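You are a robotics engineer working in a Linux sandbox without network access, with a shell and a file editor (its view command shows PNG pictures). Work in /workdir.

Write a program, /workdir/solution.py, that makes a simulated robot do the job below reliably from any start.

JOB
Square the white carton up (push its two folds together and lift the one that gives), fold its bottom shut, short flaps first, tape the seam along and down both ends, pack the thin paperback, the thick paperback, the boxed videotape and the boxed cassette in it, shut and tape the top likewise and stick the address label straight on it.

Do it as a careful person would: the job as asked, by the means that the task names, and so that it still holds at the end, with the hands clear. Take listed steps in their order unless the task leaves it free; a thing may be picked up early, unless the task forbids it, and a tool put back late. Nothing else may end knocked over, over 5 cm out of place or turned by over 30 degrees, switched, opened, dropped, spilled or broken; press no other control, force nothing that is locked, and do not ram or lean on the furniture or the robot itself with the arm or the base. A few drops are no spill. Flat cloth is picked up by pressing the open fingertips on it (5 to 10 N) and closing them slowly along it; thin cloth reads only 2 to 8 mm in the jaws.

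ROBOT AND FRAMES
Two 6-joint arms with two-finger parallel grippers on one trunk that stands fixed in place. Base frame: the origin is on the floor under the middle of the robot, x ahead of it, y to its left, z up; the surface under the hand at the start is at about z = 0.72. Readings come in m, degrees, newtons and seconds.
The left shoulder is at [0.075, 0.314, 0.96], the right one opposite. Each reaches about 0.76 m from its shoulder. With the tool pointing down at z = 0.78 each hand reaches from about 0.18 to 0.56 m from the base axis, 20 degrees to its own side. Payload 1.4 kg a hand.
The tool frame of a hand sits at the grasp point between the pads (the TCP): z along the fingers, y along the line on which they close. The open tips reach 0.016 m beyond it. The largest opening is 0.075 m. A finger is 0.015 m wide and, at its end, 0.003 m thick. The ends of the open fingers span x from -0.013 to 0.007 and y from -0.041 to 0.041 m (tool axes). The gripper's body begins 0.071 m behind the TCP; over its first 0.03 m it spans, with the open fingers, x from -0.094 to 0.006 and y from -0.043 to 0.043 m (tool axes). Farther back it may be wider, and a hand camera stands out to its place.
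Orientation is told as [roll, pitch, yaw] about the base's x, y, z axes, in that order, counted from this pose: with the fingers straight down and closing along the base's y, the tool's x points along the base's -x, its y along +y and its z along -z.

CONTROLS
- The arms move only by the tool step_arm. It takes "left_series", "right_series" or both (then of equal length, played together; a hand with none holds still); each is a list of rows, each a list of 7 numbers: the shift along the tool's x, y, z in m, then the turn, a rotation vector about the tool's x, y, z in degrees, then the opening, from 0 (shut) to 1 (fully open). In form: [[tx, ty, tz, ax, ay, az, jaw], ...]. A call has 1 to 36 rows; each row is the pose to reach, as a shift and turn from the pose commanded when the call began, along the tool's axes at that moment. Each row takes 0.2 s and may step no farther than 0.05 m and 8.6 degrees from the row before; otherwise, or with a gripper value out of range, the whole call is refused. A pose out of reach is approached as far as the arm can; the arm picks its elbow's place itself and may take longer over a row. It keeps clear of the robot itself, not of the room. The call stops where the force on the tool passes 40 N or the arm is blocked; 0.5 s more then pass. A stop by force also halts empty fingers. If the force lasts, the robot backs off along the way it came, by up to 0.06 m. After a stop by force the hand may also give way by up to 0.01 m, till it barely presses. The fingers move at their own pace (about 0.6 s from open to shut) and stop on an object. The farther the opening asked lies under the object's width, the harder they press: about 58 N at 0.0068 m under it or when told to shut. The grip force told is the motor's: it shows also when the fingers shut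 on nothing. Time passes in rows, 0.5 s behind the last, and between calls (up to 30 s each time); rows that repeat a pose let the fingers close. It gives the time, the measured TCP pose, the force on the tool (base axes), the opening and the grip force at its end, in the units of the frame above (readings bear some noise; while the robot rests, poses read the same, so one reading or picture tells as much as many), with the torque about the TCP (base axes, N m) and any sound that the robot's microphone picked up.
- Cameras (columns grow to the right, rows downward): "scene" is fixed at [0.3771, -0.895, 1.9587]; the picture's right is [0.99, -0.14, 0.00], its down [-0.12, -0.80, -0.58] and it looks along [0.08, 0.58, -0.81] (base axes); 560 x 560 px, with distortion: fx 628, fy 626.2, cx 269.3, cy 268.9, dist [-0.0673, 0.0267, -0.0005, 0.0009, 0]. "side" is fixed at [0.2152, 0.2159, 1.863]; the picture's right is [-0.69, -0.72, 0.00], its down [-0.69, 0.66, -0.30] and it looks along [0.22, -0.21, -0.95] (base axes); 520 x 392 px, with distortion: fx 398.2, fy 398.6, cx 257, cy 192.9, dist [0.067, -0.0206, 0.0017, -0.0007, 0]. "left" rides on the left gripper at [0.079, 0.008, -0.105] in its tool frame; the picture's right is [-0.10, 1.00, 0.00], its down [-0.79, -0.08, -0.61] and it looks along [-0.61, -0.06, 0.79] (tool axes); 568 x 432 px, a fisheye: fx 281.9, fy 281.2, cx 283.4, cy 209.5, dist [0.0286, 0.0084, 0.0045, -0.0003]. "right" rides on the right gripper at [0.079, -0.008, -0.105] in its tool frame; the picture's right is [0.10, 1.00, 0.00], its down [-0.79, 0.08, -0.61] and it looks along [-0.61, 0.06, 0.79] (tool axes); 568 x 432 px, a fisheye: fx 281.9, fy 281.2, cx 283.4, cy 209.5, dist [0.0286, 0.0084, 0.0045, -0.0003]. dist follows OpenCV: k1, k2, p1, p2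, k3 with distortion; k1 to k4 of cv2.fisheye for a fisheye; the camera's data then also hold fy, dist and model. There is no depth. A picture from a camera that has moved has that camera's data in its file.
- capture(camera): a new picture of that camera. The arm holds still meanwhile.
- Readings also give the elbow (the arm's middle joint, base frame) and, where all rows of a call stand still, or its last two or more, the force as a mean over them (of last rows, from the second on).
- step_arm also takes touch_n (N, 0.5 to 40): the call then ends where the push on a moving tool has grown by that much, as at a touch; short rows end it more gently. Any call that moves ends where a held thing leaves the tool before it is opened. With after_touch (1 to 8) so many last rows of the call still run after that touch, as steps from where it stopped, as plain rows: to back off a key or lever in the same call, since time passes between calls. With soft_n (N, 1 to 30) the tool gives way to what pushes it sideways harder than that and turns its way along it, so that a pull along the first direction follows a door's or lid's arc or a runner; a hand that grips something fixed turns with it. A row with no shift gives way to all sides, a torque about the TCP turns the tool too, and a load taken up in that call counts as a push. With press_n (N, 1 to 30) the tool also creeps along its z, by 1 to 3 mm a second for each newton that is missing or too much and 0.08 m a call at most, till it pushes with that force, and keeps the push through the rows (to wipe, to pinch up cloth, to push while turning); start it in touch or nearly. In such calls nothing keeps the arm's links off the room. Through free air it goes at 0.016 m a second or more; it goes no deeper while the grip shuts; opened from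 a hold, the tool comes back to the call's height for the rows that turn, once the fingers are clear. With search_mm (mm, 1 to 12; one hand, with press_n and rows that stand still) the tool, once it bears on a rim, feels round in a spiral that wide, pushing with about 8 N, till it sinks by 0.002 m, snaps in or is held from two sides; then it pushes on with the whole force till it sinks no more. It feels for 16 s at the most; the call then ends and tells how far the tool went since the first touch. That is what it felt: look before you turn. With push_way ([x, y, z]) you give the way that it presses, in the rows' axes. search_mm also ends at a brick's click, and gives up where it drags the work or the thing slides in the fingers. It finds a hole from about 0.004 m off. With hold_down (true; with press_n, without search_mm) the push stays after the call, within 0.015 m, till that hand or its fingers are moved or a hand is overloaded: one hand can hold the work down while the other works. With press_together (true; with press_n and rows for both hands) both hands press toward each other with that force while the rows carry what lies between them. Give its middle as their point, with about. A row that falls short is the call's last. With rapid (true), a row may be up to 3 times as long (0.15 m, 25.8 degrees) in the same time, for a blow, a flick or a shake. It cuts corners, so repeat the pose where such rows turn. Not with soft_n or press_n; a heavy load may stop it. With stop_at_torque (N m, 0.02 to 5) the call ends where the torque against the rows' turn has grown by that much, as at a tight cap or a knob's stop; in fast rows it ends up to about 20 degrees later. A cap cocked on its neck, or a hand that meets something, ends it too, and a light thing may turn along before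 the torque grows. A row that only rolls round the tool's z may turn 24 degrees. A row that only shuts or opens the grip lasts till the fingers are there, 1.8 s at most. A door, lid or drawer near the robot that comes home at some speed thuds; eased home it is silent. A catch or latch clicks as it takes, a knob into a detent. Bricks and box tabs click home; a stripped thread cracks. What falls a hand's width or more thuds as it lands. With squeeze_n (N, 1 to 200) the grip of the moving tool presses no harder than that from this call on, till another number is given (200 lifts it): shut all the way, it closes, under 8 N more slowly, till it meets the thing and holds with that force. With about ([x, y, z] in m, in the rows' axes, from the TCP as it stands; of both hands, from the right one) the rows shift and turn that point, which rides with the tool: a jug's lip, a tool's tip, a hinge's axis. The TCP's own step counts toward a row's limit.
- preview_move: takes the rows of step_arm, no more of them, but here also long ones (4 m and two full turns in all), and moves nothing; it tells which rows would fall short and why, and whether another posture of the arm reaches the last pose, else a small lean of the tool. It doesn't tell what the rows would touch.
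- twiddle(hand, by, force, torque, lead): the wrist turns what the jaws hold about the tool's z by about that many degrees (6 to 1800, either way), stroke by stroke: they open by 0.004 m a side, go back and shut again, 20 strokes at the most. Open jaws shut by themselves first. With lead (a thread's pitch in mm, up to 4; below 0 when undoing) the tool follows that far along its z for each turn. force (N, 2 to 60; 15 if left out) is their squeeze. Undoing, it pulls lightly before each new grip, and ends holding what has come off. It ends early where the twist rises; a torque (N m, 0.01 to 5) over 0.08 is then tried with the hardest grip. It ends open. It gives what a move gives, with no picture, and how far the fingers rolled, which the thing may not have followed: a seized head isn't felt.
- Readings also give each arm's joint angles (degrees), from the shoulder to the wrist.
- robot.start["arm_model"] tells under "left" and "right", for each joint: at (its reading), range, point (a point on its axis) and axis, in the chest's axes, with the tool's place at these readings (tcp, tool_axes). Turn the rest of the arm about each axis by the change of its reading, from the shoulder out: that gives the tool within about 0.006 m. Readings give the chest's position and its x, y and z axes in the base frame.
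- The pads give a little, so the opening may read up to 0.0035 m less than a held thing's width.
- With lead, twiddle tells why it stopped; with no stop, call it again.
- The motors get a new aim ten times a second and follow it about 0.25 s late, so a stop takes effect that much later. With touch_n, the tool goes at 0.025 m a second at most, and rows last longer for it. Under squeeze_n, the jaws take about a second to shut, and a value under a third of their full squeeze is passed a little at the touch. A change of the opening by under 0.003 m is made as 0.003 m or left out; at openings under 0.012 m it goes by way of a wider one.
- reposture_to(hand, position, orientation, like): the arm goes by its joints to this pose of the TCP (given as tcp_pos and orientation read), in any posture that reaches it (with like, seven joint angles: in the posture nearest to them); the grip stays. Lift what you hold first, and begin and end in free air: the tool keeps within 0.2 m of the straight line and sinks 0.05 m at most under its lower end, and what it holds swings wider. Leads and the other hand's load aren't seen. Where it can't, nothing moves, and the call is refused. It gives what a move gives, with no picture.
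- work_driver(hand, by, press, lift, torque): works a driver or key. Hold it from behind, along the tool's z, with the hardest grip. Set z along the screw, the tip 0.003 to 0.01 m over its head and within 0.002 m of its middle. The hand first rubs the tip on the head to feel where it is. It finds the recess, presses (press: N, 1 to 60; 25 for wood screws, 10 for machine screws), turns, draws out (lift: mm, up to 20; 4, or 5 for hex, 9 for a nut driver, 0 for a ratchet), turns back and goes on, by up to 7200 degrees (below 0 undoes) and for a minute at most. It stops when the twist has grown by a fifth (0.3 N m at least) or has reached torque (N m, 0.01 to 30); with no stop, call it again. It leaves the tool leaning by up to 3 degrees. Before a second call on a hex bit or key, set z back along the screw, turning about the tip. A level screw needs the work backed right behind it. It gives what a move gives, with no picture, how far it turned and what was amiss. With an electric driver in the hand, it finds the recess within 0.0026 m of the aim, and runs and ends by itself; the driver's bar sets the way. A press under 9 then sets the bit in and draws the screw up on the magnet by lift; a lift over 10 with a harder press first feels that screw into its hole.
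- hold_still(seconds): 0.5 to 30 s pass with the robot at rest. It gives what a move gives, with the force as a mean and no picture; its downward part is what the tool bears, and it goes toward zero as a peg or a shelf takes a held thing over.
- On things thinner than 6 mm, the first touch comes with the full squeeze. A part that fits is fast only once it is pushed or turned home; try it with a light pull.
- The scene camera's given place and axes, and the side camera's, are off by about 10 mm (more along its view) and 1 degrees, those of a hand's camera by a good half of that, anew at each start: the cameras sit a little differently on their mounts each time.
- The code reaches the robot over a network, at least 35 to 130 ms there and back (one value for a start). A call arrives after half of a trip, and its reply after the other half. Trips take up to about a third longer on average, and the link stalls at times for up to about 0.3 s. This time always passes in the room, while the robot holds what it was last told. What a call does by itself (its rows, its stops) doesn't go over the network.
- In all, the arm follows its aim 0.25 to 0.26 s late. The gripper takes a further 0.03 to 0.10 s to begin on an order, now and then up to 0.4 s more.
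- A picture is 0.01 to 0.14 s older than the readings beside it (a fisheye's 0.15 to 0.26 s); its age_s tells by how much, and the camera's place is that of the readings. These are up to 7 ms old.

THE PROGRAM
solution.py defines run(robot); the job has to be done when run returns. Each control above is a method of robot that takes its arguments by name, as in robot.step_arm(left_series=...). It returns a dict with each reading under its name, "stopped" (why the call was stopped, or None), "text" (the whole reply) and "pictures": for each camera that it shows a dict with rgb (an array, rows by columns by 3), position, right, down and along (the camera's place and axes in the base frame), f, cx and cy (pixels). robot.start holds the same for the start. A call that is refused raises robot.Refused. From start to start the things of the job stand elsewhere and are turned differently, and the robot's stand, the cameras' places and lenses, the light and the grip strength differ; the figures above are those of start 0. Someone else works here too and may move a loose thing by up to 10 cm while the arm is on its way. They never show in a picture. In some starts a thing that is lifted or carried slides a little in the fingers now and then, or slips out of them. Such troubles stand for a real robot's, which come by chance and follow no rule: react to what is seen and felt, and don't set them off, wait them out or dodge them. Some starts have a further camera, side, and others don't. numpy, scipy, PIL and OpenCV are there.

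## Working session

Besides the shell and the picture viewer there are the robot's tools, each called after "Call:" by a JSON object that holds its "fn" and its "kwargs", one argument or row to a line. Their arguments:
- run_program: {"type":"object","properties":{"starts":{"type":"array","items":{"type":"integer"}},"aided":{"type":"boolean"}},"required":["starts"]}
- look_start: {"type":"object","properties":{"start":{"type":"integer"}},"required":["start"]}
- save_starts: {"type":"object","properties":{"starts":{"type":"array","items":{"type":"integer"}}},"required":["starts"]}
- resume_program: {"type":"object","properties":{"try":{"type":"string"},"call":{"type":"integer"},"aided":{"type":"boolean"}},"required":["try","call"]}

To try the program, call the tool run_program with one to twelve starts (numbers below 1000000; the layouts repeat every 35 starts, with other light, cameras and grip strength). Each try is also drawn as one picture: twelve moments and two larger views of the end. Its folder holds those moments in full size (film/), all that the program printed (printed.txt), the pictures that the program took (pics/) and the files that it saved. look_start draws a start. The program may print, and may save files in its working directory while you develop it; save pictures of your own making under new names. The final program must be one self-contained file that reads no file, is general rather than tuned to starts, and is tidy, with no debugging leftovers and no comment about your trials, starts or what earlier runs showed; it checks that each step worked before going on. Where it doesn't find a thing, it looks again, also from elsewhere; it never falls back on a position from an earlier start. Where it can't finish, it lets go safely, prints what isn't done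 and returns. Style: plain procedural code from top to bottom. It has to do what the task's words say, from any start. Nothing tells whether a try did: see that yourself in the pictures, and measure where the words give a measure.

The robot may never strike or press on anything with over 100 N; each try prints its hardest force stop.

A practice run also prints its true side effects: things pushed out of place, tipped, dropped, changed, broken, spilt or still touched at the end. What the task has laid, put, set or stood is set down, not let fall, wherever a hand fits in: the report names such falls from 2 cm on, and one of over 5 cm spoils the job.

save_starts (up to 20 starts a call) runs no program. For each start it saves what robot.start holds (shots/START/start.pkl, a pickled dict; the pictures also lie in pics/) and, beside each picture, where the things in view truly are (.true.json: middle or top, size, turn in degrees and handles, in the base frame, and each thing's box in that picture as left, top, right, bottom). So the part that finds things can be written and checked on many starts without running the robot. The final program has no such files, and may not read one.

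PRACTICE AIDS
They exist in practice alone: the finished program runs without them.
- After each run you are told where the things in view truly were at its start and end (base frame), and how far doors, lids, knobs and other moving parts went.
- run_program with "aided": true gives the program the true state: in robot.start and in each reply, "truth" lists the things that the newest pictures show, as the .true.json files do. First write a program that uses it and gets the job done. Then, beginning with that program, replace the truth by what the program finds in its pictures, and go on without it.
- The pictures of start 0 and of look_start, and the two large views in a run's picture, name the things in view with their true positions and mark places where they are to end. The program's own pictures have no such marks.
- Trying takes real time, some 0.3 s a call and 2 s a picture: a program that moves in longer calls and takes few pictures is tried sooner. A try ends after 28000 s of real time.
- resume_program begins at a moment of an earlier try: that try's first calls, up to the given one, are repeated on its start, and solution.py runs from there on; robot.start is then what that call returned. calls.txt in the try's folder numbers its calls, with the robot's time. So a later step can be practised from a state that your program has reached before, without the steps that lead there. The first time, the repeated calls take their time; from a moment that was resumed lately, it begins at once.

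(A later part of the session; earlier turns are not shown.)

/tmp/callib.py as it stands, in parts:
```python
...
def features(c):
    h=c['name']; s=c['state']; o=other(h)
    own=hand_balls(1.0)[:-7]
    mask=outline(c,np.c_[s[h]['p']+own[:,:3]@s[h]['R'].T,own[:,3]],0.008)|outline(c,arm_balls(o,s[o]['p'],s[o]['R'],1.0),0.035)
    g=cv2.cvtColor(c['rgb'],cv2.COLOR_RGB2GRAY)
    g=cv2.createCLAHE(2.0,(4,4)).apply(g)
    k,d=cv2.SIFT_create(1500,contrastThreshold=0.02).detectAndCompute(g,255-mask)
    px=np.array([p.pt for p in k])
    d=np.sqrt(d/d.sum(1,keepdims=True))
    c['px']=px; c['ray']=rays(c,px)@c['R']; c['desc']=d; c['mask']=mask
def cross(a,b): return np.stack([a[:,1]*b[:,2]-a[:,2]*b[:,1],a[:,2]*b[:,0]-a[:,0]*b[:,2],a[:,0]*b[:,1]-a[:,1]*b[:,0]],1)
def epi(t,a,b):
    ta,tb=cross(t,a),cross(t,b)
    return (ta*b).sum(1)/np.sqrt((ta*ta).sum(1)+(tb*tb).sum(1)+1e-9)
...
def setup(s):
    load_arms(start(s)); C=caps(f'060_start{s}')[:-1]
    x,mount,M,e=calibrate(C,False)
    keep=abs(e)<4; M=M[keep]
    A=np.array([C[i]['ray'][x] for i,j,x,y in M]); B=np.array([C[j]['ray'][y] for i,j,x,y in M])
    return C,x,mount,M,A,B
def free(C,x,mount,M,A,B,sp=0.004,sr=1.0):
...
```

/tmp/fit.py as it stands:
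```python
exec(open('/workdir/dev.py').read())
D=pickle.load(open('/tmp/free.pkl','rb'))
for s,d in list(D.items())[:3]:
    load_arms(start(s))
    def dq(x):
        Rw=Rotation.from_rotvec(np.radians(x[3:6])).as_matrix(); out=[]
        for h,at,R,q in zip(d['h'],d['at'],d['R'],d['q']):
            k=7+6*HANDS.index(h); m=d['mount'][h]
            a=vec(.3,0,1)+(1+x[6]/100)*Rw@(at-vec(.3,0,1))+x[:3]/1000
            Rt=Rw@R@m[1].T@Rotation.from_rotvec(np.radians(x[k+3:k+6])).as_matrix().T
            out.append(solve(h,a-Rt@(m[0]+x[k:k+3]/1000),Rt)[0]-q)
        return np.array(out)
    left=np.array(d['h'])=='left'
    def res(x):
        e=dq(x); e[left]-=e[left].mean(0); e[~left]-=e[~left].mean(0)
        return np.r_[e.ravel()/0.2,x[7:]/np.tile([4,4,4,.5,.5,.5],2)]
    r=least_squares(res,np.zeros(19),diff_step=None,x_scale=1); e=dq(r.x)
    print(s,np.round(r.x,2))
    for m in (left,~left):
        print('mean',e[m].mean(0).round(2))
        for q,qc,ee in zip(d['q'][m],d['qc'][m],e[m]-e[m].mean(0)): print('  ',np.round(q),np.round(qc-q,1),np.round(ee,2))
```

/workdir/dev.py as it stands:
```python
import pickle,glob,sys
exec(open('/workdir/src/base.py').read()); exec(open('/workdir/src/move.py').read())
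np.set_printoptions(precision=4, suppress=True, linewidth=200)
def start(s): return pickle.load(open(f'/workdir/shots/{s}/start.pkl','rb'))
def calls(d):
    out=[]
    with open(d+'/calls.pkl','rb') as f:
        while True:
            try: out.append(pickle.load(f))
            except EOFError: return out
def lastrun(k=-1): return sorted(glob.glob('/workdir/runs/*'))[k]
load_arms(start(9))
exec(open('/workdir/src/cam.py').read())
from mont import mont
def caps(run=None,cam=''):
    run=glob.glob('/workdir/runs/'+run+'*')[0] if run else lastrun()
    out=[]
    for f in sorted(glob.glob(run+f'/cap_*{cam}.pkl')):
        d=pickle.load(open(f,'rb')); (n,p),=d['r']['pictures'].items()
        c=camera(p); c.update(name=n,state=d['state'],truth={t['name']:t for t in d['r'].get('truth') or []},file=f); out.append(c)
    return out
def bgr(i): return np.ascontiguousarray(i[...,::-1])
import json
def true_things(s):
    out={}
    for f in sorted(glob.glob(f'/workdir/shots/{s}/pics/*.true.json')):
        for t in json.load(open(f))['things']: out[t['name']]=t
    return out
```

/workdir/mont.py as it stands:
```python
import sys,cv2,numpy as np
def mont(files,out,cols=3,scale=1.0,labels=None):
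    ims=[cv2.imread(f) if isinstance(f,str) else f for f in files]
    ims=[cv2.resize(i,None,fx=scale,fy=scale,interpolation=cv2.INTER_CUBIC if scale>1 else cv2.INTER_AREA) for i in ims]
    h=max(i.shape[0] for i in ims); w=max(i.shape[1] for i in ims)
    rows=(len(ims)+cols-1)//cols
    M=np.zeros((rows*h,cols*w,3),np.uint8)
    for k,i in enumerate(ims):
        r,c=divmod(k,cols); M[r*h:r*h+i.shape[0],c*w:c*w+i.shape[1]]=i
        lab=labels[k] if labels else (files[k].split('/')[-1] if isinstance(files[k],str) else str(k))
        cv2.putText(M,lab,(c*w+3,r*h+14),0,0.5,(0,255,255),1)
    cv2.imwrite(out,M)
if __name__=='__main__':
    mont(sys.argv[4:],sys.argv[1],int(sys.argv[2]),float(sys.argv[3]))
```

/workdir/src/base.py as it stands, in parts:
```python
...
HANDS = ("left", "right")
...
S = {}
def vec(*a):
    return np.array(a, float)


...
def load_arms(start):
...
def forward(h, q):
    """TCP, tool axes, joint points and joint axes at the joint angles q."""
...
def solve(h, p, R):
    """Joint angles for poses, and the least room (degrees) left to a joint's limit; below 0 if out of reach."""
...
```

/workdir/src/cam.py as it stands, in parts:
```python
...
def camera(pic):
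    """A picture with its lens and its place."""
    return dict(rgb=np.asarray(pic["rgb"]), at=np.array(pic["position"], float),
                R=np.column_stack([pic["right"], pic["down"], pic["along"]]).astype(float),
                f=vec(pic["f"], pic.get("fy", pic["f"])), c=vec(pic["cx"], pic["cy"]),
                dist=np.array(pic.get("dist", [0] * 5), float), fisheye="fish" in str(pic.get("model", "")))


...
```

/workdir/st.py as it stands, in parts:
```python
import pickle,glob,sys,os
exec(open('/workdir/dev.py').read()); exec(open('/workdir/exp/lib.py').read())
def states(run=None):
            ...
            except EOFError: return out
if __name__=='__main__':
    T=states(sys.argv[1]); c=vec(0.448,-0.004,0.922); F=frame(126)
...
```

```bash
cd /workdir; cat >> /tmp/callib.py <<'E'
from scipy.sparse import coo_matrix
from scipy.sparse.csgraph import connected_components
def tracks(C,M):
    first=np.cumsum([0]+[len(c['ray']) for c in C]); view=np.repeat(np.arange(len(C)),np.diff(first)); ray=np.vstack([c['ray'] for c in C])
    _,lab=connected_components(coo_matrix((np.ones(len(M)),(first[M[:,0]]+M[:,2],first[M[:,1]]+M[:,3])),shape=(first[-1],)*2),directed=False)
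    n=np.bincount(lab); distinct=np.bincount(np.unique(lab*100+view)//100)
    keep=((n>=2)&(n==distinct))[lab]
    return view[keep],np.unique(lab[keep],return_inverse=True)[1],ray[keep]
def reproject(at,R,view,lab,ray,w):
    d=np.einsum('nij,nj->ni',R[view],ray); P=np.eye(3)-d[:,:,None]*d[:,None,:]
    Sm=coo_matrix((w,(lab,np.arange(len(lab))))).tocsr()
    X=np.linalg.solve((Sm@P.reshape(-1,9)).reshape(-1,3,3)+1e-9*np.eye(3),(Sm@np.einsum('nij,nj->ni',P,at[view]))[...,None])[...,0]
    v=X[lab]-at[view]; far=np.maximum((v*d).sum(1),0.05)
    return 282*np.einsum('nij,nj->ni',P,v)/far[:,None],X,far
def bundle(P,n,prior,view,lab,ray,its=(2,1,.7,.7,.5,.5),y=None):
    y=np.zeros(n) if y is None else y; w=np.ones(len(lab))
    for s in its:
        for _ in range(2):
            e,X,far=reproject(*P(y),view,lab,ray,w); rob=1/(1+(e*e).sum(1)/s**2); w=np.maximum(rob,1e-3)**2/far**2
        e,X,far=reproject(*P(y),view,lab,ray,w); k=(rob*(far>0.15)/s)[:,None]
        J=np.array([((reproject(*P(y+d*1e-2),view,lab,ray,w)[0]-e)*k).ravel()*1e2 for d in np.eye(n)]).T
        H=J.T@J+np.diag(prior**-2.); y=y-np.linalg.solve(H,J.T@(e*k).ravel()+y/prior**2)
    e,X,far=reproject(*P(y),view,lab,ray,w); en=np.linalg.norm(e,axis=1)
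    print('obs',len(en),'tracks',np.bincount(np.bincount(lab))[2:],'med',np.median(en).round(3),'in',(en<1).mean().round(2))
    return y,X,en,H
E
cat > /tmp/cal3.py <<'E'
exec(open('/tmp/callib.py').read())
D={}
for s in (9,0,6,13,20,27):
    C,x,mount,M,A,B=setup(s)
    (at0,R0),y=free(C,x,mount,M,A,B,0.004,1)
    e=282*epi(at0[M[:,1]]-at0[M[:,0]],np.einsum('nij,nj->ni',R0[M[:,0]],A),np.einsum('nij,nj->ni',R0[M[:,1]],B))
    view,lab,ray=tracks(C,M[abs(e)<1])
    def P(y):
        y=y.reshape(-1,6); return at0+y[:,:3]/1000,Rotation.from_rotvec(np.radians(y[:,3:])).as_matrix()@R0
    t0=time.time(); y,X,en,H=bundle(P,108,np.tile([10.]*3+[2]*3,18),view,lab,ray); print(time.time()-t0,np.abs(y.reshape(-1,6)).mean(0))
    at,R=P(y)
    D[s]=dict(at=at,R=R,mount=mount,x=x,q=np.array([c['q'] for c in C]),h=[c['name'] for c in C],qc=np.array([solve(c['name'],*c['state'][c['name']]['aim'])[0] for c in C]),view=view,lab=lab,ray=ray,X=X,en=en)
pickle.dump(D,open('/tmp/free.pkl','wb'))
E
python3 /tmp/cal3.py; python3 /tmp/fit.py
```

```text
free med 0.137
obs 5295 tracks [1245  387  201   80   41   17    7    1    1] med 0.174 in 0.83
1.5221636295318604 [0.5281 0.2511 0.6119 0.1072 0.2416 0.0811]
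free med 0.164
obs 4729 tracks [1240  350  131   54   37   11   11    2] med 0.176 in 0.86
1.0515201091766357 [0.5046 0.4129 0.2073 0.025  0.1004 0.1048]
free med 0.174
obs 4943 tracks [1108  301  146   81   44   36   18   10    5    2    0    1] med 0.209 in 0.81
1.044590950012207 [0.8803 0.5206 0.7205 0.0536 0.1235 0.2079]
free med 0.153
obs 4990 tracks [1209  377  148   70   40   16    8    7    2] med 0.186 in 0.82
1.8167827129364014 [0.4837 0.3869 0.8147 0.1355 0.1931 0.1319]
free med 0.179
obs 4764 tracks [1266  357  133   40   29   12   11    8    0    1] med 0.193 in 0.81
1.1080670356750488 [0.4313 0.4567 0.2978 0.0385 0.0356 0.0444]
free med 0.136
obs 5679 tracks [1305  430  202   98   40   19    6    2    2    2] med 0.167 in 0.88
1.4710395336151123 [0.2747 0.322  0.8171 0.1961 0.029  0.0755]
9 [ 0.53 -2.18 -1.4  -0.08 -0.3  -0.4  -0.14  4.49 -1.99 -8.88  0.56  0.17  0.08 -2.18 -4.46  6.61  0.27  0.17  0.15]
mean [-1.27 -0.09  0.54  0.65  0.47 -0.29]
   [ 46.  -1.  70.  76. 127. -86.] [-0.3  0.  -0.1 -0.5  0.5 -0.7] [ 0.06 -0.02  0.21 -0.11  0.1   0.06]
   [ 47.   7. 103.  65.  92.  35.] [-0.   0.1  0.2 -0.5 -0.4  0.5] [-0.04  0.02  0.23 -0.13  0.38 -0.11]
   [35. -8. 87. 78. 80. 77.] [-0.4 -0.3  0.1  0.4 -0.7  0.4] [ 0.21 -0.01  0.23 -0.17  0.29 -0.13]
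   [ 22. -15. 115.  53.  66.   6.] [-0.4 -0.1 -0.  -0.5 -0.7 -0.9] [-0.06  0.12 -0.14  0.2   0.3  -0.1 ]
   [ 13. -30. 120.  73.  92.  68.] [ 0.4  0.1 -0.1  0.5  0.6  1. ] [ 0.17 -0.16 -0.08 -0.06 -0.15  0.07]
   [ 5. 14. 71. 79. 99. 79.] [ 0.1  0.8 -1.   1.1  0.7  0.7] [ 0.12  0.04 -0.17  0.01 -0.31  0.08]
   [ 10.  -2. 122.  28. 124. -70.] [ 0.1 -0.2  0.1 -0.7  0.7 -0.6] [-0.25 -0.1  -0.02  0.14 -0.19  0.19]
   [-17.  13.  75.  74.  89. -78.] [-0.2  0.4 -0.6  0.9 -0.6 -0.5] [-0.14 -0.05 -0.05  0.01 -0.25  0.06]
   [-21.  10.  85.  75.  71.  -5.] [-0.2 -0.3  0.1  0.1 -0.6  0.3] [-0.06  0.17 -0.21  0.1  -0.19 -0.13]
mean [ 0.92  0.06 -0.18 -2.67 -2.24 -1.67]
   [-21.  10.  85.  76.  70.  -4.] [-0.  -0.1  0.1 -0.6 -0.5 -0.5] [ 0.24 -0.14  0.18 -0.05  0.43  0.16]
   [-17.  13.  74.  75.  88. -78.] [ 0.  -0.1  0.1 -0.4  0.5 -0.7] [ 0.01  0.1   0.09 -0.1   0.1   0.08]
   [ 10.  -2. 122.  28. 124. -72.] [ 0.1 -0.2  0.2 -0.6  0.7  0.6] [-0.13  0.06 -0.01  0.12 -0.17 -0.06]
   [  5.  15.  70.  79. 100.  79.] [ 0.   0.2 -0.3  0.5 -0.4  0.6] [ 0.32 -0.04  0.33 -0.37  0.01 -0.13]
   [ 13. -30. 120.  74.  93.  70.] [ 0.2 -0.   0.1 -0.7 -0.5 -0.6] [-0.22  0.01 -0.11 -0.14  0.01 -0.1 ]
   [ 22. -15. 115.  52.  66.   6.] [-0.   0.1 -0.1 -0.4 -0.6 -0.7] [-0.16 -0.14 -0.16  0.44  0.16 -0.09]
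   [35. -8. 87. 77. 78. 76.] [-0.   0.1 -0.3  0.7  0.5  0.7] [-0.14  0.29 -0.44  0.11 -0.09 -0.09]
   [ 47.   7. 103.  64.  91.  35.] [ 0.3  0.3 -0.1 -0.5  0.7 -0.3] [-0.01 -0.23  0.12  0.04 -0.11  0.11]
   [ 46.  -1.  70.  75. 126. -86.] [ 0.1  0.  -0.5  0.8  0.8 -0.5] [ 0.1   0.08 -0.   -0.04 -0.34  0.12]
0 [ 1.9   3.34 -3.18 -0.01  0.26  0.45 -0.61 -8.91 -2.88 11.73  0.55 -0.28  0.08  6.23  0.19 -6.97 -0.33 -0.64 -0.02]
mean [-0.41  0.66  0.75  1.66  0.86 -0.21]
   [ 46.  -1.  70.  77. 127. -86.] [-0.1 -0.   0.  -0.7  0.5 -0.8] [-0.21  0.   -0.26  0.42 -0.61  0.19]
   [ 47.   7. 103.  64.  92.  34.] [ 0.2  0.2  0.1 -0.4 -0.3  0.9] [-0.17  0.17 -0.19 -0.13 -0.28 -0.11]
   [35. -8. 88. 77. 80. 76.] [-0.1  0.  -0.8  0.9 -0.6  0.7] [-0.09  0.09 -0.21  0.07 -0.15 -0.19]
   [ 22. -15. 115.  52.  66.   6.] [-0.2 -0.1 -0.1 -0.3 -0.7 -0.9] [ 0.17  0.06  0.22 -0.29  0.18  0.15]
   [ 13. -30. 120.  72.  92.  68.] [-0.1  0.  -0.1  0.7  0.5  0.7] [ 0.11 -0.45  0.1   0.2  -0.21 -0.15]
   [ 5. 14. 71. 79. 99. 79.] [ 0.2  0.7 -1.1  1.1  0.7  0.8] [ 0.09  0.09 -0.09  0.09 -0.13 -0.07]
   [ 10.  -2. 122.  28. 124. -70.] [ 0.1 -0.1  0.2 -0.8  0.9 -0.7] [-0.14  0.19  0.14  0.01 -0.03  0.27]
   [-17.  13.  74.  75.  89. -78.] [-0.1  0.1 -0.1  0.4 -0.6 -0.6] [ 0.06 -0.19  0.05 -0.03  0.57  0.03]
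   [-21.  10.  85.  75.  71.  -6.] [ 0.  -0.3  0.2 -0.2 -0.5  0.6] [ 0.19  0.03  0.24 -0.34  0.65 -0.12]
mean [ 2.41  1.25  0.06  0.66  4.03 -2.88]
   [-21.  10.  85.  75.  71.  -5.] [-0.  -0.4 -0.  -0.3 -0.7 -0.3] [-0.12 -0.25  0.15  0.09 -0.03  0.04]
   [-17.  13.  74.  75.  88. -78.] [-0.   0.1 -0.3  0.1  0.2 -0.6] [-0.24 -0.11 -0.03  0.09 -0.32  0.01]
   [ 10.  -2. 121.  28. 125. -71.] [-0.1 -0.3  0.5 -0.9  0.5  0.2] [-0.09  0.35 -0.09  0.   -0.1  -0.08]
   [  5.  15.  70.  79. 100.  79.] [-0.1  0.   0.   0.5 -0.3  0.6] [ 0.23  0.08 -0.36  0.26 -0.27 -0.04]
   [ 14. -30. 120.  74.  94.  70.] [-0.8  0.2  0.1 -0.7 -1.  -1.2] [-0.09 -0.43  0.6  -0.46 -0.16  0.  ]
   [ 22. -15. 115.  53.  66.   6.] [-0.1 -0.   0.1 -0.5 -0.6 -0.7] [-0.26 -0.15  0.37 -0.22  0.29 -0.15]
   [35. -8. 87. 78. 79. 76.] [ 0.2  0.  -0.2  0.4  0.4  0.6] [ 0.41 -0.04 -0.06 -0.06  0.3   0.23]
   [ 47.   7. 103.  64.  91.  36.] [ 0.1 -0.2  0.3 -0.3  0.6 -0.6] [-0.26  0.51 -0.59  0.24 -0.   -0.08]
   [ 46.  -1.  70.  76. 126. -87.] [ 0.1 -0.4  0.4  0.3  0.7 -0.4] [0.42 0.04 0.01 0.05 0.29 0.07]
6 [-0.59 -2.28 -2.51 -0.04  0.75 -0.1  -0.47  2.8   0.05 -1.43 -0.3  -0.67  0.   -2.33  4.53  3.87  0.15 -0.42 -0.15]
mean [ 1.24  0.57 -0.37 -0.57  1.35  2.1 ]
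   [ 46.  -2.  71.  76. 126. -87.] [-0.1  0.5 -0.7 -0.3  0.7 -0.4] [ 0.03  0.04  0.05 -0.11 -0.25  0.15]
   [ 47.   7. 103.  65.  93.  34.] [ 0.1  0.1  0.1 -0.7 -0.6  0.5] [-0.26  0.08 -0.4   0.27 -0.09 -0.38]
   [35. -8. 87. 77. 80. 77.] [-0.3  0.  -0.2  0.6 -0.8  0.3] [ 0.47 -0.18  0.72 -0.85  0.56  0.42]
   [ 22. -15. 115.  53.  66.   6.] [-0.2  0.   0.1 -0.6 -0.8 -0.7] [-0.21  0.17 -0.32  0.23  0.15 -0.07]
   [ 13. -30. 120.  73.  93.  69.] [-0.1  0.1 -0.   0.4  0.5  0.5] [-0.01  0.01 -0.3   0.17 -0.29 -0.21]
   [ 5. 15. 71. 79. 99. 79.] [ 0.1  0.4 -0.8  1.   0.6  0.7] [ 0.05  0.16 -0.35  0.4  -0.25 -0.06]
   [ 10.  -2. 122.  28. 124. -70.] [-0.1 -0.4  0.2 -0.6  0.6 -0.6] [-0.14 -0.26  0.28  0.23 -0.3   0.32]
   [-17.  13.  74.  74.  88. -78.] [-0.1  0.3 -0.3  0.7 -0.5 -0.6] [-0.02  0.08 -0.03 -0.05  0.02 -0.04]
   [-21.  10.  85.  75.  71.  -5.] [-0.1 -0.2  0.2  0.3 -0.7  0.5] [ 0.1  -0.09  0.36 -0.29  0.45 -0.13]
mean [-0.55  0.24  0.83 -0.64  0.31  2.39]
   [-21.  10.  85.  74.  71.  -5.] [-0.2 -0.1 -0.2  0.6 -0.7 -0.5] [ 0.08  0.06  0.14  0.02  0.42 -0.2 ]
   [-17.  13.  74.  75.  88. -78.] [ 0.   0.4 -0.5  0.1  0.4 -0.7] [-0.17  0.06  0.33 -0.18  0.16 -0.2 ]
   [ 10.  -2. 122.  28. 124. -72.] [ 0.1 -0.3  0.4 -0.9  0.5  0.6] [-0.15  0.21 -0.19  0.11 -0.23 -0.23]
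   [  5.  15.  70.  79. 100.  79.] [-0.1  0.3 -0.4  0.7 -0.4  0.5] [ 0.25  0.26 -0.62  0.44 -0.04  0.27]
   [ 13. -30. 120.  73.  93.  69.] [ 0.1 -0.1  0.2 -0.5 -0.4 -0.4] [-0.24 -0.39  0.17 -0.15  0.02 -0.15]
   [ 22. -15. 115.  53.  65.   5.] [ 0.1  0.2 -0.2 -0.6 -0.4 -0.4] [ 0.04 -0.09  0.2  -0.18  0.17  0.09]
   [35. -8. 87. 77. 79. 77.] [-0.1  0.1 -0.3  0.6  0.3  0.5] [-0.15 -0.31  0.38 -0.34 -0.11 -0.06]
   [ 47.   7. 103.  64.  92.  36.] [-0.1  0.1 -0.1 -0.4  0.3 -0.6] [ 0.08  0.1  -0.22  0.05 -0.26  0.25]
   [ 46.  -1.  70.  76. 127. -86.] [-0.2  0.  -0.3  0.5  0.4 -0.8] [ 0.25  0.11 -0.18  0.22 -0.12  0.25]
```

```bash
cd /workdir; python3 - <<'E'
exec(open('/workdir/dev.py').read())
m=start(9)['arm_model']['right']
for k in m: print(k,m[k])
E
cat > /tmp/fit2.py <<'E'
exec(open('/workdir/dev.py').read())
D=pickle.load(open('/tmp/free.pkl','rb'))
def rv(v): return cv2.Rodrigues(np.radians(np.asarray(v,float)))[0]
def fk(h,q,E):
    """E: 6 x 6 errors (mm, deg) before each joint in the rest pose"""
    tcp,R0,pts,dirs=S[h]['rest']; R,t=np.eye(3),np.zeros(3)
    for a,c,d,e in zip(dirs,pts,q-vec(0,0,90,0,90,0),E):
        J=rv(e[3:])@rv(a*d); t=t+R@(c-J@c+e[:3]/1000); R=R@J
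    return R@tcp+t,R@R0
def torque(h,q):
    p,R,pts,dirs=forward(h,q); out=np.zeros(6)
    for k,m,c in ((1,1.0,(pts[1]+pts[2])/2),(2,0.9,(pts[2]+pts[3])/2),(3,0.4,pts[4]),(4,0.4,pts[5]),(5,0.7,p+R@vec(-0.03,0,-0.09))):
        out[:k+1]+=np.cross(dirs[:k+1],c-pts[:k+1])@vec(0,0,-9.8*m)
    return out
def test(name,mask=(),gain=0,sinus=0,back=0,flex=0,show=False):
    tot=[]
    for s,d in D.items():
        load_arms(start(s))
        tq=np.array([torque(h,q) for h,q in zip(d['h'],d['q'])])
        n=len(mask); per=12+n+6*gain+12*sinus
        def res(x):
            Rw=rv(x[3:6]); out=[]; sh=x[7+2*per:]
            for h,at,R,q,qc,t in zip(d['h'],d['at'],d['R'],d['q'],d['qc'],tq):
                z=x[7+per*HANDS.index(h):][:per]; m=d['mount'][h]; E=np.zeros((6,6))
                for (i,j),v in zip(mask,z[12:]): E[i,j]=v
                qq=q+z[:6]
                if gain: qq=qq+z[12+n:18+n]*(q-vec(10,0,90,60,90,0))/57
                if sinus: qq=qq+z[12+n:18+n]*np.sin(np.radians(q*sinus_k))+z[18+n:24+n]*np.cos(np.radians(q*sinus_k))
                if back: qq=qq+sh[:6]*np.tanh((qc-q)/0.2)
                if flex: qq=qq+sh[-6:]*t
                p,Rt=fk(h,qq,E)
                a=vec(.3,0,1)+(1+x[6]/100)*Rw@(at-vec(.3,0,1))+x[:3]/1000
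                out.append(np.r_[1000*(p+Rt@(m[0]+z[6:9]/1000)-a)/0.5,np.degrees(cv2.Rodrigues(Rt@rv(z[9:12])@m[1]@(Rw@R).T)[0].ravel())/0.06])
            return np.r_[np.ravel(out),x/pr]
        pz=[1,1,1.5,3,3,3,4,4,4,.5,.5,.5]+[(3,1)[j>2] for i,j in mask]+[1]*6*gain+[1]*12*sinus
        pr=np.array([50]*3+[5]*3+[3]+pz*2+[.3]*6*back+[.5]*6*flex)
        x=np.zeros(len(pr))
        for _ in range(2):
            e=res(x); J=np.array([(res(x+v*1e-3)-e)*1e3 for v in np.eye(len(x))]).T; x=x-np.linalg.lstsq(J,e,rcond=None)[0]
        e=res(x); H=J.T@J; ev=(e@e)+np.linalg.slogdet(H*np.outer(pr,pr))[1]
        tot.append((e[:108]@e[:108],ev))
        if show: print(s,np.round(x[:7],2),'\n  ',np.round(x[7:7+per],2),'\n  ',np.round(x[7+per:7+2*per],2),'\n  ',np.round(x[7+2*per:],2))
    print(name,np.round(np.array(tot).T).tolist(),np.round(np.sum(tot,0)))
if __name__=='__main__':
    test('plain'); test('base shift',[(0,0),(0,1),(0,2)]); test('base tilt',[(0,3),(0,4)]); test('upper twist',[(2,5)]); test('j2 tilt',[(1,3)]); test('fore twist',[(3,3)])
    test('lengths',[(2,2),(3,0),(3,2),(4,0)]); test('gain',gain=1); test('back',back=1); test('flex',flex=1)
    sinus_k=1; test('sin1',sinus=1); sinus_k=2; test('sin2',sinus=1)
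E
python3 /tmp/fit2.py
```

```text
at [44.64, 18.4, 0.0, 79.69, 81.49, 89.55, 44.05]
range [[-148.0, 173.0], [-88.0, 118.0], [0.0, 0.0], [2.0, 175.0], [-88.0, 88.0], [2.0, 178.0], [-118.0, 118.0]]
point [[0.06, -0.3, -0.0409], [0.0742, -0.2859, 0.0], [0.0742, -0.2859, 0.0], [0.1335, -0.2274, 0.2505], [0.3121, -0.051, 0.2754], [0.3406, -0.0229, 0.2017], [0.3125, -0.0503, 0.1661]]
axis [[0.0, 0.0, 1.0], [-0.7027, 0.7115, 0.0], [0.0, 0.0, 0.0], [-0.7027, 0.7115, 0.0], [-0.7027, 0.7115, 0.0], [-0.7115, -0.7027, -0.0073], [-0.0002, 0.0107, -0.9999]]
slides [False, False, False, False, False, False, False]
tcp [0.2685, -0.0493, 0.0351]
tool_axes [[-0.9999, -0.0104, 0.0001], [-0.0104, 0.9999, 0.0107], [-0.0002, 0.0107, -0.9999]]
plain [[577.0, 829.0, 622.0, 349.0, 351.0, 369.0], [823.0, 1092.0, 861.0, 586.0, 595.0, 606.0]] [3098. 4562.]
base shift [[557.0, 755.0, 616.0, 318.0, 322.0, 367.0], [809.0, 1025.0, 860.0, 562.0, 575.0, 610.0]] [2936. 4441.]
base tilt [[401.0, 511.0, 604.0, 339.0, 306.0, 368.0], [665.0, 789.0, 858.0, 592.0, 567.0, 621.0]] [2530. 4092.]
upper twist [[567.0, 776.0, 616.0, 340.0, 350.0, 368.0], [823.0, 1047.0, 865.0, 588.0, 604.0, 614.0]] [3017. 4540.]
j2 tilt [[566.0, 737.0, 606.0, 330.0, 346.0, 363.0], [821.0, 1008.0, 854.0, 577.0, 600.0, 610.0]] [2947. 4470.]
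fore twist [[556.0, 781.0, 599.0, 309.0, 344.0, 346.0], [812.0, 1055.0, 849.0, 558.0, 600.0, 594.0]] [2937. 4468.]
lengths [[552.0, 747.0, 590.0, 316.0, 315.0, 362.0], [814.0, 1030.0, 849.0, 571.0, 580.0, 615.0]] [2880. 4459.]
gain [[332.0, 547.0, 328.0, 229.0, 189.0, 163.0], [648.0, 878.0, 635.0, 535.0, 503.0, 469.0]] [1789. 3668.]
back [[362.0, 644.0, 418.0, 228.0, 241.0, 221.0], [641.0, 941.0, 689.0, 498.0, 519.0, 489.0]] [2114. 3776.]
flex [[410.0, 633.0, 380.0, 221.0, 214.0, 190.0], [686.0, 922.0, 644.0, 487.0, 483.0, 456.0]] [2047. 3679.]
sin1 [[270.0, 358.0, 289.0, 170.0, 163.0, 128.0], [622.0, 748.0, 628.0, 515.0, 508.0, 463.0]] [1377. 3484.]
sin2 [[285.0, 351.0, 249.0, 173.0, 161.0, 153.0], [661.0, 745.0, 617.0, 541.0, 535.0, 519.0]] [1371. 3619.]
```

```bash
cd /workdir; sed -i '/^if __name__/,$d' /tmp/fit2.py; cat > /tmp/f3.py <<'E'
exec(open('/tmp/fit2.py').read())
test('back+flex',back=1,flex=1,show=True)
test('bf+tilt',[(0,3),(0,4)],back=1,flex=1,show=True)
test('bf+shift',[(0,0),(0,1),(0,2)],back=1,flex=1)
test('bf+lengths',[(2,2),(3,0),(3,2),(4,0)],back=1,flex=1)
test('bf+twists',[(1,3),(2,3),(2,5),(3,3),(3,5),(4,3),(5,4)],back=1,flex=1)
test('bf+gain',gain=1,back=1,flex=1)
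sinus_k=1;test('bf+sin',sinus=1,back=1,flex=1)
E
python3 /tmp/f3.py
```

```text
9 [-0.36 -1.96 -3.19 -0.04 -0.04 -0.45 -0.03] 
   [-1.36 -0.24  1.5   0.22  0.41 -0.34  5.24 -1.87 -9.31  0.57  0.32  0.08] 
   [ 0.98 -0.06  0.96 -3.32 -2.27 -1.56 -1.34 -4.43  5.48  0.26  0.31  0.11] 
   [-0.07 -0.05  0.04 -0.03 -0.11 -0.13 -0.    0.04 -0.13  0.37  0.61  0.7 ]
0 [ 2.07  2.43 -2.54 -0.12  0.28  0.44 -0.38] 
   [-0.54  0.54 -0.32  1.48  0.76 -0.29 -8.08 -3.24 11.54  0.59 -0.    0.1 ] 
   [ 2.22  1.15 -0.99  0.49  4.04 -3.06  7.16 -0.41 -8.6  -0.26 -0.47 -0.09] 
   [-0.04 -0.09  0.05  0.05 -0.03 -0.14  0.    0.04  0.17  0.28  0.93 -0.03]
6 [ 0.2  -1.62 -2.94 -0.04  0.67 -0.04 -0.26] 
   [ 0.98  0.38 -1.1  -0.95  1.3   1.85  3.34  0.07 -2.38 -0.29 -0.55 -0.05] 
   [-0.53  0.16 -0.19 -0.86  0.41  2.25 -1.73  4.52  3.59  0.04 -0.21 -0.09] 
   [-0.05 -0.02 -0.01  0.02 -0.11 -0.1  -0.    0.05  0.17  0.04  0.91 -0.25]
13 [ 0.27 -1.53 -4.32  0.11  0.51 -0.25 -0.12] 
   [ 0.72  0.39 -0.13  0.53  0.67  0.77  2.27  2.03  1.95 -0.43  0.25 -0.08] 
   [-0.94  0.19 -0.08  1.87 -0.65 -3.82 -1.88  0.64 -5.54  0.14  0.4  -0.12] 
   [-0.07 -0.05  0.02  0.05 -0.1  -0.05  0.    0.04  0.16  0.28  0.46  1.  ]
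20 [-1.06 -1.87 -1.03  0.08  0.26 -0.37  0.11] 
   [ 1.29  0.19  0.6  -1.78 -0.84  3.74  0.02 -0.28 -0.24 -0.45 -0.14 -0.09] 
   [-1.66  0.14  0.93  2.12  0.38  2.45  6.72  4.61 -3.68 -0.52 -0.31 -0.1 ] 
   [ 0.   -0.04 -0.04 -0.04 -0.08 -0.06 -0.    0.05 -0.03  0.23  0.59  0.54]
27 [ 0.34 -0.26 -2.34 -0.19  0.22  0.05 -0.23] 
   [-0.23  0.07  0.12  2.02  0.81 -0.71  0.43  2.01 -5.61 -0.13  0.27 -0.05] 
   [ 0.36  0.41 -0.04  0.74 -0.86  0.27 -3.81  3.85  5.3   0.28  0.02 -0.11] 
   [-0.1  -0.05 -0.   -0.02 -0.07 -0.11 -0.    0.06  0.02  0.3   0.75  0.96]
back+flex [[289.0, 535.0, 305.0, 171.0, 177.0, 125.0], [593.0, 855.0, 598.0, 466.0, 476.0, 418.0]] [1602. 3405.]
9 [-0.4  -1.15 -3.15  0.09 -0.07 -0.14 -0.06] 
   [-1.65 -0.08  1.44  0.34  0.34 -0.28  5.37 -2.01 -9.4   0.57  0.38  0.09  0.14 -0.45] 
   [ 1.26 -0.26  0.79 -3.44 -2.2  -1.63 -1.54 -4.5   5.57  0.26  0.27  0.11  0.11  0.41] 
   [-0.06 -0.07 -0.02 -0.03 -0.06 -0.14 -0.    0.04 -0.1   0.32  0.77  0.61]
0 [ 1.75  0.94 -2.09 -0.12  0.31  0.03 -0.52] 
   [-0.21  0.11 -1.09  1.61  0.7  -0.34 -8.37 -3.12 11.15  0.61 -0.1   0.1   0.22  0.67] 
   [ 1.78  1.23 -1.24  0.69  3.8  -3.    7.01 -0.18 -8.32 -0.3  -0.43 -0.09 -0.11 -0.6 ] 
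   [-0.07 -0.07  0.03  0.04 -0.12 -0.15  0.    0.05  0.26  0.17  0.64  0.17]
6 [ 0.32 -1.33 -3.13 -0.25  0.69 -0.05 -0.23] 
   [ 1.01  0.39 -0.79 -1.13  1.34  1.86  3.24  0.08 -1.93 -0.3  -0.54 -0.05 -0.26 -0.02] 
   [-0.53  0.19 -0.32 -0.72  0.41  2.24 -1.6   4.51  3.21  0.04 -0.21 -0.09 -0.21  0.06] 
   [-0.05 -0.02 -0.02  0.01 -0.11 -0.1   0.    0.04  0.15  0.05  0.92 -0.26]
13 [ 0.08 -1.46 -4.04  0.24  0.54 -0.17 -0.24] 
   [ 0.6   0.32 -0.62  0.75  0.54  0.77  2.24  1.94  1.61 -0.4   0.26 -0.08  0.27 -0.04] 
   [-0.9   0.04 -0.38  1.86 -0.73 -3.84 -2.12  0.69 -5.45  0.13  0.39 -0.13  0.02  0.12] 
   [-0.07 -0.06 -0.01  0.07 -0.09 -0.06 -0.    0.04  0.24  0.18  0.48  1.07]
20 [-1.   -1.14 -0.86 -0.23  0.23 -0.32  0.13] 
   [ 1.26  0.22  1.02 -2.03 -0.8   3.76 -0.12 -0.29  0.44 -0.47 -0.12 -0.09 -0.4  -0.19] 
   [-1.61  0.13  0.61  2.35  0.39  2.44  6.91  4.57 -4.33 -0.52 -0.33 -0.1  -0.34  0.15] 
   [-0.   -0.02 -0.03 -0.05 -0.06 -0.05  0.    0.05 -0.05  0.28  0.66  0.52]
27 [ 0.2  -0.38 -2.07 -0.19  0.2   0.02 -0.29] 
   [-0.23 -0.01 -0.08  2.07  0.77 -0.72  0.34  1.98 -5.66 -0.12  0.26 -0.05  0.06  0.02] 
   [ 0.32  0.36 -0.21  0.79 -0.91  0.28 -3.87  3.88  5.26  0.28  0.02 -0.11 -0.06 -0.05] 
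   [-0.1  -0.07 -0.02 -0.02 -0.07 -0.11 -0.    0.06  0.06  0.25  0.72  1.03]
bf+tilt [[140.0, 196.0, 299.0, 154.0, 142.0, 120.0], [463.0, 527.0, 607.0, 465.0, 458.0, 430.0]] [1052. 2950.]
bf+shift [[273.0, 469.0, 300.0, 141.0, 154.0, 124.0], [583.0, 793.0, 598.0, 443.0, 460.0, 424.0]] [1461. 3301.]
bf+lengths [[268.0, 461.0, 272.0, 141.0, 146.0, 121.0], [587.0, 799.0, 585.0, 454.0, 464.0, 430.0]] [1408. 3319.]
bf+twists [[192.0, 299.0, 252.0, 83.0, 125.0, 74.0], [567.0, 688.0, 615.0, 444.0, 493.0, 434.0]] [1025. 3241.]
bf+gain [[210.0, 424.0, 254.0, 136.0, 148.0, 111.0], [567.0, 798.0, 603.0, 487.0, 501.0, 457.0]] [1283. 3414.]
bf+sin [[164.0, 301.0, 219.0, 106.0, 128.0, 95.0], [552.0, 725.0, 598.0, 488.0, 509.0, 467.0]] [1013. 3339.]
```

```bash
cd /workdir; cat > /tmp/f4.py <<'E'
exec(open('/tmp/callib.py').read())
D=pickle.load(open('/tmp/free.pkl','rb'))
for s,d in D.items():
    view,lab,ray0=d['view'],d['lab'],d['ray']; side=(np.array(d['h'])=='right').astype(int)[view]
    th=np.arccos(ray0[:,2]); u=ray0[:,:2]/np.sin(th)[:,None]*th[:,None]
    ray=ray0.copy()
    def P(y):
        k=y[108:].reshape(2,4)[side]
        v=u*(1+k[:,:1]/100+k[:,3:]/100*th[:,None]**2)+k[:,1:3]/282; t=np.linalg.norm(v,axis=1)
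        ray[:]=np.c_[v/t[:,None]*np.sin(t)[:,None],np.cos(t)]
        y=y[:108].reshape(-1,6); return d['at']+y[:,:3]/1000,Rotation.from_rotvec(np.radians(y[:,3:])).as_matrix()@d['R']
    y,X,en,H=bundle(P,116,np.r_[np.tile([10.]*3+[2]*3,18),[1,3,3,1]*2],view,lab,ray,(.7,.5,.5,.5))
    print(s,y[108:].round(2),np.sqrt(np.diag(np.linalg.inv(H)))[108:112].round(2))
E
python3 /tmp/f4.py; python3 - <<'E'
exec(open('/workdir/dev.py').read())
for s in (9,0,6,13):
    c=caps(f'060_start{s}'); print(c[0]['f'],c[0]['c'],c[0]['dist'],c[1]['f'],c[1]['c'],c[0]['rgb'].shape)
E
```

```text
obs 5295 tracks [1245  387  201   80   41   17    7    1    1] med 0.109 in 0.95
9 [-0.11 -0.19  0.1   0.11 -0.07  0.06 -0.09  0.03] [0.07 0.29 0.25 0.06]
obs 4729 tracks [1240  350  131   54   37   11   11    2] med 0.117 in 0.95
0 [-0.07  0.5  -0.19 -0.01 -0.09 -0.05 -0.26 -0.01] [0.08 0.38 0.29 0.06]
obs 4943 tracks [1108  301  146   81   44   36   18   10    5    2    0    1] med nan in 0.0
6 [nan nan nan nan nan nan nan nan] [nan nan nan nan]
obs 4990 tracks [1209  377  148   70   40   16    8    7    2] med 0.114 in 0.94
13 [-0.08  0.2   0.11  0.1  -0.08 -0.01  0.08  0.07] [0.08 0.34 0.27 0.06]
obs 4764 tracks [1266  357  133   40   29   12   11    8    0    1] med 0.12 in 0.95
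20 [-0.03  0.41  0.07  0.01 -0.08 -0.23 -0.12  0.02] [0.08 0.36 0.31 0.06]
obs 5679 tracks [1305  430  202   98   40   19    6    2    2    2] med 0.112 in 0.96
27 [-0.04  0.34  0.22  0.06 -0.05  0.01  0.19  0.07] [0.07 0.29 0.24 0.06]
[281.9 281.2] [283.4 209.5] [ 0.0286  0.0084  0.0045 -0.0003] [281.9 281.2] [283.4 209.5] (432, 568, 3)
[281.9 281.2] [283.4 209.5] [ 0.0286  0.0084  0.0045 -0.0003] [281.9 281.2] [283.4 209.5] (432, 568, 3)
[281.9 281.2] [283.4 209.5] [ 0.0286  0.0084  0.0045 -0.0003] [281.9 281.2] [283.4 209.5] (432, 568, 3)
[281.9 281.2] [283.4 209.5] [ 0.0286  0.0084  0.0045 -0.0003] [281.9 281.2] [283.4 209.5] (432, 568, 3)/tmp/f4.py:5: RuntimeWarning: invalid value encountered in arccos
  th=np.arccos(ray0[:,2]); u=ray0[:,:2]/np.sin(th)[:,None]*th[:,None]
```

```bash
cd /workdir; cat > /tmp/f5.py <<'E'
exec(open('/tmp/callib.py').read())
D=pickle.load(open('/tmp/free.pkl','rb'))
for s,d in D.items():
    view,lab,ray=d['view'],d['lab'],d['ray']
    for rep in range(3):
        def P(y):
            y=y.reshape(-1,6); return d['at']+y[:,:3]/1000,Rotation.from_rotvec(np.radians(y[:,3:])).as_matrix()@d['R']
        y,X,en,H=bundle(P,108,np.tile([3.]*3+[.5]*3,18),view,lab,ray,(1,.7,.5,.5))
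        d['at'],d['R']=P(y); d['X']=X; d['en']=en; print(s,np.abs(y.reshape(-1,6)).mean(0))
pickle.dump(D,open('/tmp/free.pkl','wb'))
E
python3 /tmp/f5.py
```

```text
obs 5295 tracks [1245  387  201   80   41   17    7    1    1] med 0.183 in 0.83
9 [0.1543 0.2608 0.1253 0.0214 0.0269 0.017 ]
obs 5295 tracks [1245  387  201   80   41   17    7    1    1] med 0.181 in 0.83
9 [0.1542 0.1336 0.08   0.0122 0.0243 0.0112]
obs 5295 tracks [1245  387  201   80   41   17    7    1    1] med 0.183 in 0.83
9 [0.0437 0.0372 0.0364 0.0074 0.0194 0.0098]
obs 4729 tracks [1240  350  131   54   37   11   11    2] med 0.181 in 0.86
0 [0.0759 0.1187 0.0567 0.0087 0.0088 0.0108]
obs 4729 tracks [1240  350  131   54   37   11   11    2] med 0.183 in 0.86
0 [0.0736 0.1468 0.0879 0.0121 0.0079 0.0154]
obs 4729 tracks [1240  350  131   54   37   11   11    2] med 0.182 in 0.86
0 [0.088  0.1764 0.1052 0.013  0.0085 0.0156]
obs 4943 tracks [1108  301  146   81   44   36   18   10    5    2    0    1] med 0.21 in 0.82
6 [0.4075 0.5331 0.5079 0.036  0.0545 0.0791]
obs 4943 tracks [1108  301  146   81   44   36   18   10    5    2    0    1] med 0.209 in 0.82
6 [0.1489 0.205  0.1797 0.0148 0.0134 0.0215]
obs 4943 tracks [1108  301  146   81   44   36   18   10    5    2    0    1] med 0.22 in 0.81
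6 [0.2575 0.202  0.233  0.0204 0.0275 0.0616]
obs 4990 tracks [1209  377  148   70   40   16    8    7    2] med 0.189 in 0.82
13 [0.1193 0.2385 0.1405 0.0267 0.0235 0.0098]
obs 4990 tracks [1209  377  148   70   40   16    8    7    2] med 0.193 in 0.82
13 [0.1483 0.1348 0.1494 0.027  0.006  0.0268]
obs 4990 tracks [1209  377  148   70   40   16    8    7    2] med 0.191 in 0.82
13 [0.0653 0.1354 0.0846 0.0162 0.0197 0.015 ]
obs 4764 tracks [1266  357  133   40   29   12   11    8    0    1] med 0.199 in 0.83
20 [0.2093 0.2794 0.1336 0.0234 0.0153 0.0348]
obs 4764 tracks [1266  357  133   40   29   12   11    8    0    1] med 0.199 in 0.83
20 [0.0937 0.1654 0.103  0.0154 0.0108 0.012 ]
obs 4764 tracks [1266  357  133   40   29   12   11    8    0    1] med 0.199 in 0.83
20 [0.1007 0.1807 0.0909 0.0128 0.0274 0.0172]
obs 5679 tracks [1305  430  202   98   40   19    6    2    2    2] med 0.175 in 0.88
27 [0.1808 0.2389 0.186  0.0176 0.0138 0.0249]
obs 5679 tracks [1305  430  202   98   40   19    6    2    2    2] med 0.172 in 0.89
27 [0.172  0.1835 0.1675 0.0232 0.0498 0.0262]
obs 5679 tracks [1305  430  202   98   40   19    6    2    2    2] med 0.172 in 0.89
27 [0.0455 0.1198 0.176  0.0186 0.0075 0.0105]
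```

```bash
cd /workdir; python3 - <<'E'
s=open('src/cam.py').read()
s=s.replace('''    return dict(rgb=np.asarray(pic["rgb"]), at=np.array(pic["position"], float),
                R=np.column_stack([pic["right"], pic["down"], pic["along"]]).astype(float),''','''    U, _, V = np.linalg.svd(np.column_stack([pic["right"], pic["down"], pic["along"]]))
    return dict(rgb=np.asarray(pic["rgb"]), at=np.array(pic["position"], float), R=U @ V,''')
open('src/cam.py','w').write(s)
s=open('/tmp/callib.py').read()
s=s.replace("px=np.array([p.pt for p in k])","px=np.array([p.pt for p in k])-0.25")
open('/tmp/callib.py','w').write(s)
E
python3 /tmp/cal3.py; python3 /tmp/f5.py | tail -6; python3 /tmp/f3.py
```

```text
free med 0.137
obs 5294 tracks [1248  387  198   80   42   18    6    1    1] med 0.11 in 0.95
1.111063003540039 [0.182  0.1394 0.2366 0.0141 0.0274 0.0163]
free med 0.166
obs 4721 tracks [1240  350  129   54   37   11   11    2] med 0.117 in 0.95
1.340033769607544 [0.2598 0.2466 0.1943 0.0255 0.0669 0.0342]
free med 0.171
obs 4949 tracks [1111  302  145   80   45   36   18   10    5    2    0    1] med 0.131 in 0.93
1.2830486297607422 [0.3148 0.1952 0.284  0.0216 0.119  0.0442]
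free med 0.155
obs 4992 tracks [1211  377  150   68   40   16    8    7    2] med 0.114 in 0.94
1.0123708248138428 [0.1241 0.1658 0.1898 0.019  0.0359 0.017 ]
free med 0.18
obs 4764 tracks [1266  357  133   40   29   12   11    8    0    1] med 0.121 in 0.94
0.9042775630950928 [0.2722 0.1961 0.3152 0.0157 0.1085 0.0532]
free med 0.138
obs 5674 tracks [1305  427  203   98   40   19    6    2    2    2] med 0.114 in 0.96
1.1673250198364258 [0.1389 0.1955 0.1691 0.0163 0.0276 0.0211]
obs 5674 tracks [1305  427  203   98   40   19    6    2    2    2] med 0.116 in 0.96
27 [0.0097 0.0108 0.0074 0.0015 0.0023 0.0011]
obs 5674 tracks [1305  427  203   98   40   19    6    2    2    2] med 0.116 in 0.96
27 [0.006  0.0016 0.0052 0.001  0.0024 0.0012]
obs 5674 tracks [1305  427  203   98   40   19    6    2    2    2] med 0.116 in 0.96
27 [0.0058 0.0016 0.0053 0.001  0.0024 0.0012]
9 [-0.93 -2.28 -3.28  0.07  0.27 -0.47 -0.  ] 
   [-1.26 -0.05  1.06  0.32  0.41 -0.3   5.25 -1.72 -9.31  0.56  0.27  0.08] 
   [ 0.84 -0.08  0.77 -3.25 -2.26 -1.59 -1.31 -4.35  5.02  0.21  0.28  0.1 ] 
   [-0.07 -0.04  0.05 -0.02 -0.12 -0.13  0.    0.04 -0.09  0.32  0.58  0.69]
0 [ 1.44  2.24 -2.49 -0.1   0.47  0.36 -0.35] 
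   [-0.51  0.58 -0.39  1.52  0.77 -0.22 -7.97 -3.18 11.46  0.55 -0.05  0.1 ] 
   [ 2.18  1.16 -1.    0.47  4.05 -3.07  7.3  -0.27 -8.98 -0.3  -0.5  -0.09] 
   [-0.04 -0.08  0.05  0.04 -0.03 -0.14  0.    0.04  0.17  0.3   0.96 -0.08]
6 [ 0.24 -0.43 -2.66 -0.02  0.59  0.01 -0.26] 
   [ 0.72  0.1  -0.65 -1.15  1.26  1.82  3.02  0.24 -3.26 -0.4  -0.55 -0.05] 
   [-0.25  0.08 -0.25 -0.74  0.5   2.26 -2.45  4.56  5.12 -0.01 -0.29 -0.08] 
   [-0.06 -0.04 -0.03 -0.   -0.08 -0.12  0.    0.05  0.14  0.14  0.86 -0.  ]
13 [ 1.13 -1.96 -3.87  0.    0.39 -0.35 -0.16] 
   [ 0.74  0.46 -0.56  0.94  0.69  0.86  1.79  1.84  3.22 -0.49  0.25 -0.08] 
   [-0.96  0.28 -0.2   1.93 -0.64 -3.85 -1.94  0.8  -5.38  0.09  0.39 -0.13] 
   [-0.08 -0.04  0.    0.01 -0.1  -0.06  0.    0.04  0.15  0.32  0.6   1.15]
20 [-1.   -1.73 -1.34  0.07  0.42 -0.29  0.08] 
   [ 1.24  0.22  0.83 -1.75 -0.81  3.76 -0.48 -0.3  -0.06 -0.49 -0.12 -0.1 ] 
   [-1.66  0.23  0.99  2.25  0.38  2.37  6.14  4.73 -2.94 -0.57 -0.3  -0.1 ] 
   [ 0.03 -0.08 -0.06 -0.04 -0.08 -0.08  0.    0.04 -0.07  0.19  0.66  0.43]
27 [ 0.21  0.37 -2.23  0.02  0.28  0.02 -0.22] 
   [-0.26  0.1   0.05  2.06  0.83 -0.69  0.54  2.1  -5.69 -0.16  0.23 -0.05] 
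   [ 0.39  0.49 -0.18  0.81 -0.84  0.26 -3.75  4.05  5.34  0.24 -0.02 -0.12] 
   [-0.11 -0.06  0.   -0.02 -0.06 -0.11 -0.    0.05  0.02  0.3   0.78  0.92]
back+flex [[307.0, 530.0, 119.0, 141.0, 149.0, 135.0], [609.0, 850.0, 412.0, 438.0, 448.0, 428.0]] [1381. 3185.]
9 [-0.99 -1.36 -3.19  0.16  0.23 -0.15 -0.04] 
   [-1.56  0.1   1.    0.43  0.33 -0.24  5.34 -1.87 -9.29  0.56  0.33  0.08  0.11 -0.49] 
   [ 1.13 -0.31  0.47 -3.33 -2.21 -1.66 -1.52 -4.42  5.01  0.21  0.24  0.1   0.04  0.44] 
   [-0.05 -0.06 -0.01 -0.02 -0.06 -0.14  0.    0.04 -0.05  0.26  0.75  0.63]
0 [ 1.09  0.77 -1.97 -0.14  0.5  -0.06 -0.51] 
   [-0.17  0.13 -1.19  1.63  0.69 -0.28 -8.32 -3.07 11.13  0.58 -0.15  0.09  0.2   0.68] 
   [ 1.72  1.23 -1.32  0.71  3.79 -3.02  7.14 -0.03 -8.78 -0.34 -0.46 -0.1  -0.17 -0.61] 
   [-0.07 -0.07  0.03  0.03 -0.12 -0.14 -0.    0.05  0.27  0.18  0.66  0.14]
6 [ 0.45 -0.22 -2.97 -0.21  0.6  -0.01 -0.16] 
   [ 0.8   0.19 -0.01 -1.37  1.39  1.83  3.03  0.3  -2.79 -0.42 -0.54 -0.05 -0.34 -0.02] 
   [-0.25  0.21 -0.   -0.65  0.57  2.26 -2.22  4.55  4.83 -0.01 -0.29 -0.08 -0.11  0.01] 
   [-0.07 -0.04 -0.04 -0.03 -0.08 -0.12 -0.    0.04  0.05  0.2   0.87 -0.09]
13 [ 0.98 -1.92 -3.65  0.08  0.41 -0.3  -0.25] 
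   [ 0.66  0.4  -0.92  1.08  0.59  0.86  1.74  1.77  3.   -0.47  0.26 -0.08  0.18 -0.02] 
   [-0.95  0.17 -0.46  1.94 -0.71 -3.87 -2.11  0.84 -5.35  0.08  0.38 -0.13 -0.01  0.07] 
   [-0.08 -0.05 -0.01  0.03 -0.09 -0.07  0.    0.04  0.21  0.25  0.61  1.21]
20 [-0.96 -1.06 -1.09 -0.16  0.38 -0.21  0.09] 
   [ 1.18  0.26  1.13 -1.93 -0.79  3.78 -0.58 -0.32  0.46 -0.49 -0.1  -0.1  -0.29 -0.21] 
   [-1.6   0.2   0.69  2.42  0.38  2.35  6.26  4.69 -3.44 -0.56 -0.32 -0.1  -0.26  0.14] 
   [ 0.03 -0.06 -0.05 -0.05 -0.05 -0.08 -0.    0.04 -0.08  0.21  0.73  0.42]
27 [ 0.02  0.18 -1.89  0.05  0.26 -0.01 -0.3 ] 
   [-0.26  0.   -0.27  2.15  0.76 -0.69  0.44  2.06 -5.81 -0.15  0.21 -0.05  0.12  0.04] 
   [ 0.34  0.41 -0.4   0.86 -0.91  0.26 -3.85  4.09  5.34  0.24 -0.02 -0.12 -0.04 -0.06] 
   [-0.11 -0.07 -0.02 -0.02 -0.07 -0.11  0.    0.06  0.07  0.23  0.74  1.02]
bf+tilt [[135.0, 177.0, 105.0, 132.0, 117.0, 127.0], [454.0, 510.0, 414.0, 445.0, 432.0, 436.0]] [ 793. 2691.]
bf+shift [[296.0, 458.0, 112.0, 120.0, 129.0, 134.0], [604.0, 783.0, 411.0, 424.0, 434.0, 434.0]] [1250. 3090.]
bf+lengths [[289.0, 447.0, 108.0, 117.0, 122.0, 132.0], [607.0, 787.0, 417.0, 433.0, 439.0, 441.0]] [1215. 3122.]
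bf+twists [[217.0, 306.0, 79.0, 63.0, 102.0, 82.0], [589.0, 694.0, 442.0, 425.0, 471.0, 443.0]] [ 849. 3064.]
bf+gain [[232.0, 405.0, 105.0, 111.0, 123.0, 122.0], [588.0, 780.0, 453.0, 464.0, 476.0, 468.0]] [1099. 3229.]
bf+sin [[178.0, 285.0, 84.0, 89.0, 105.0, 104.0], [566.0, 710.0, 459.0, 469.0, 483.0, 476.0]] [ 844. 3163.]
```

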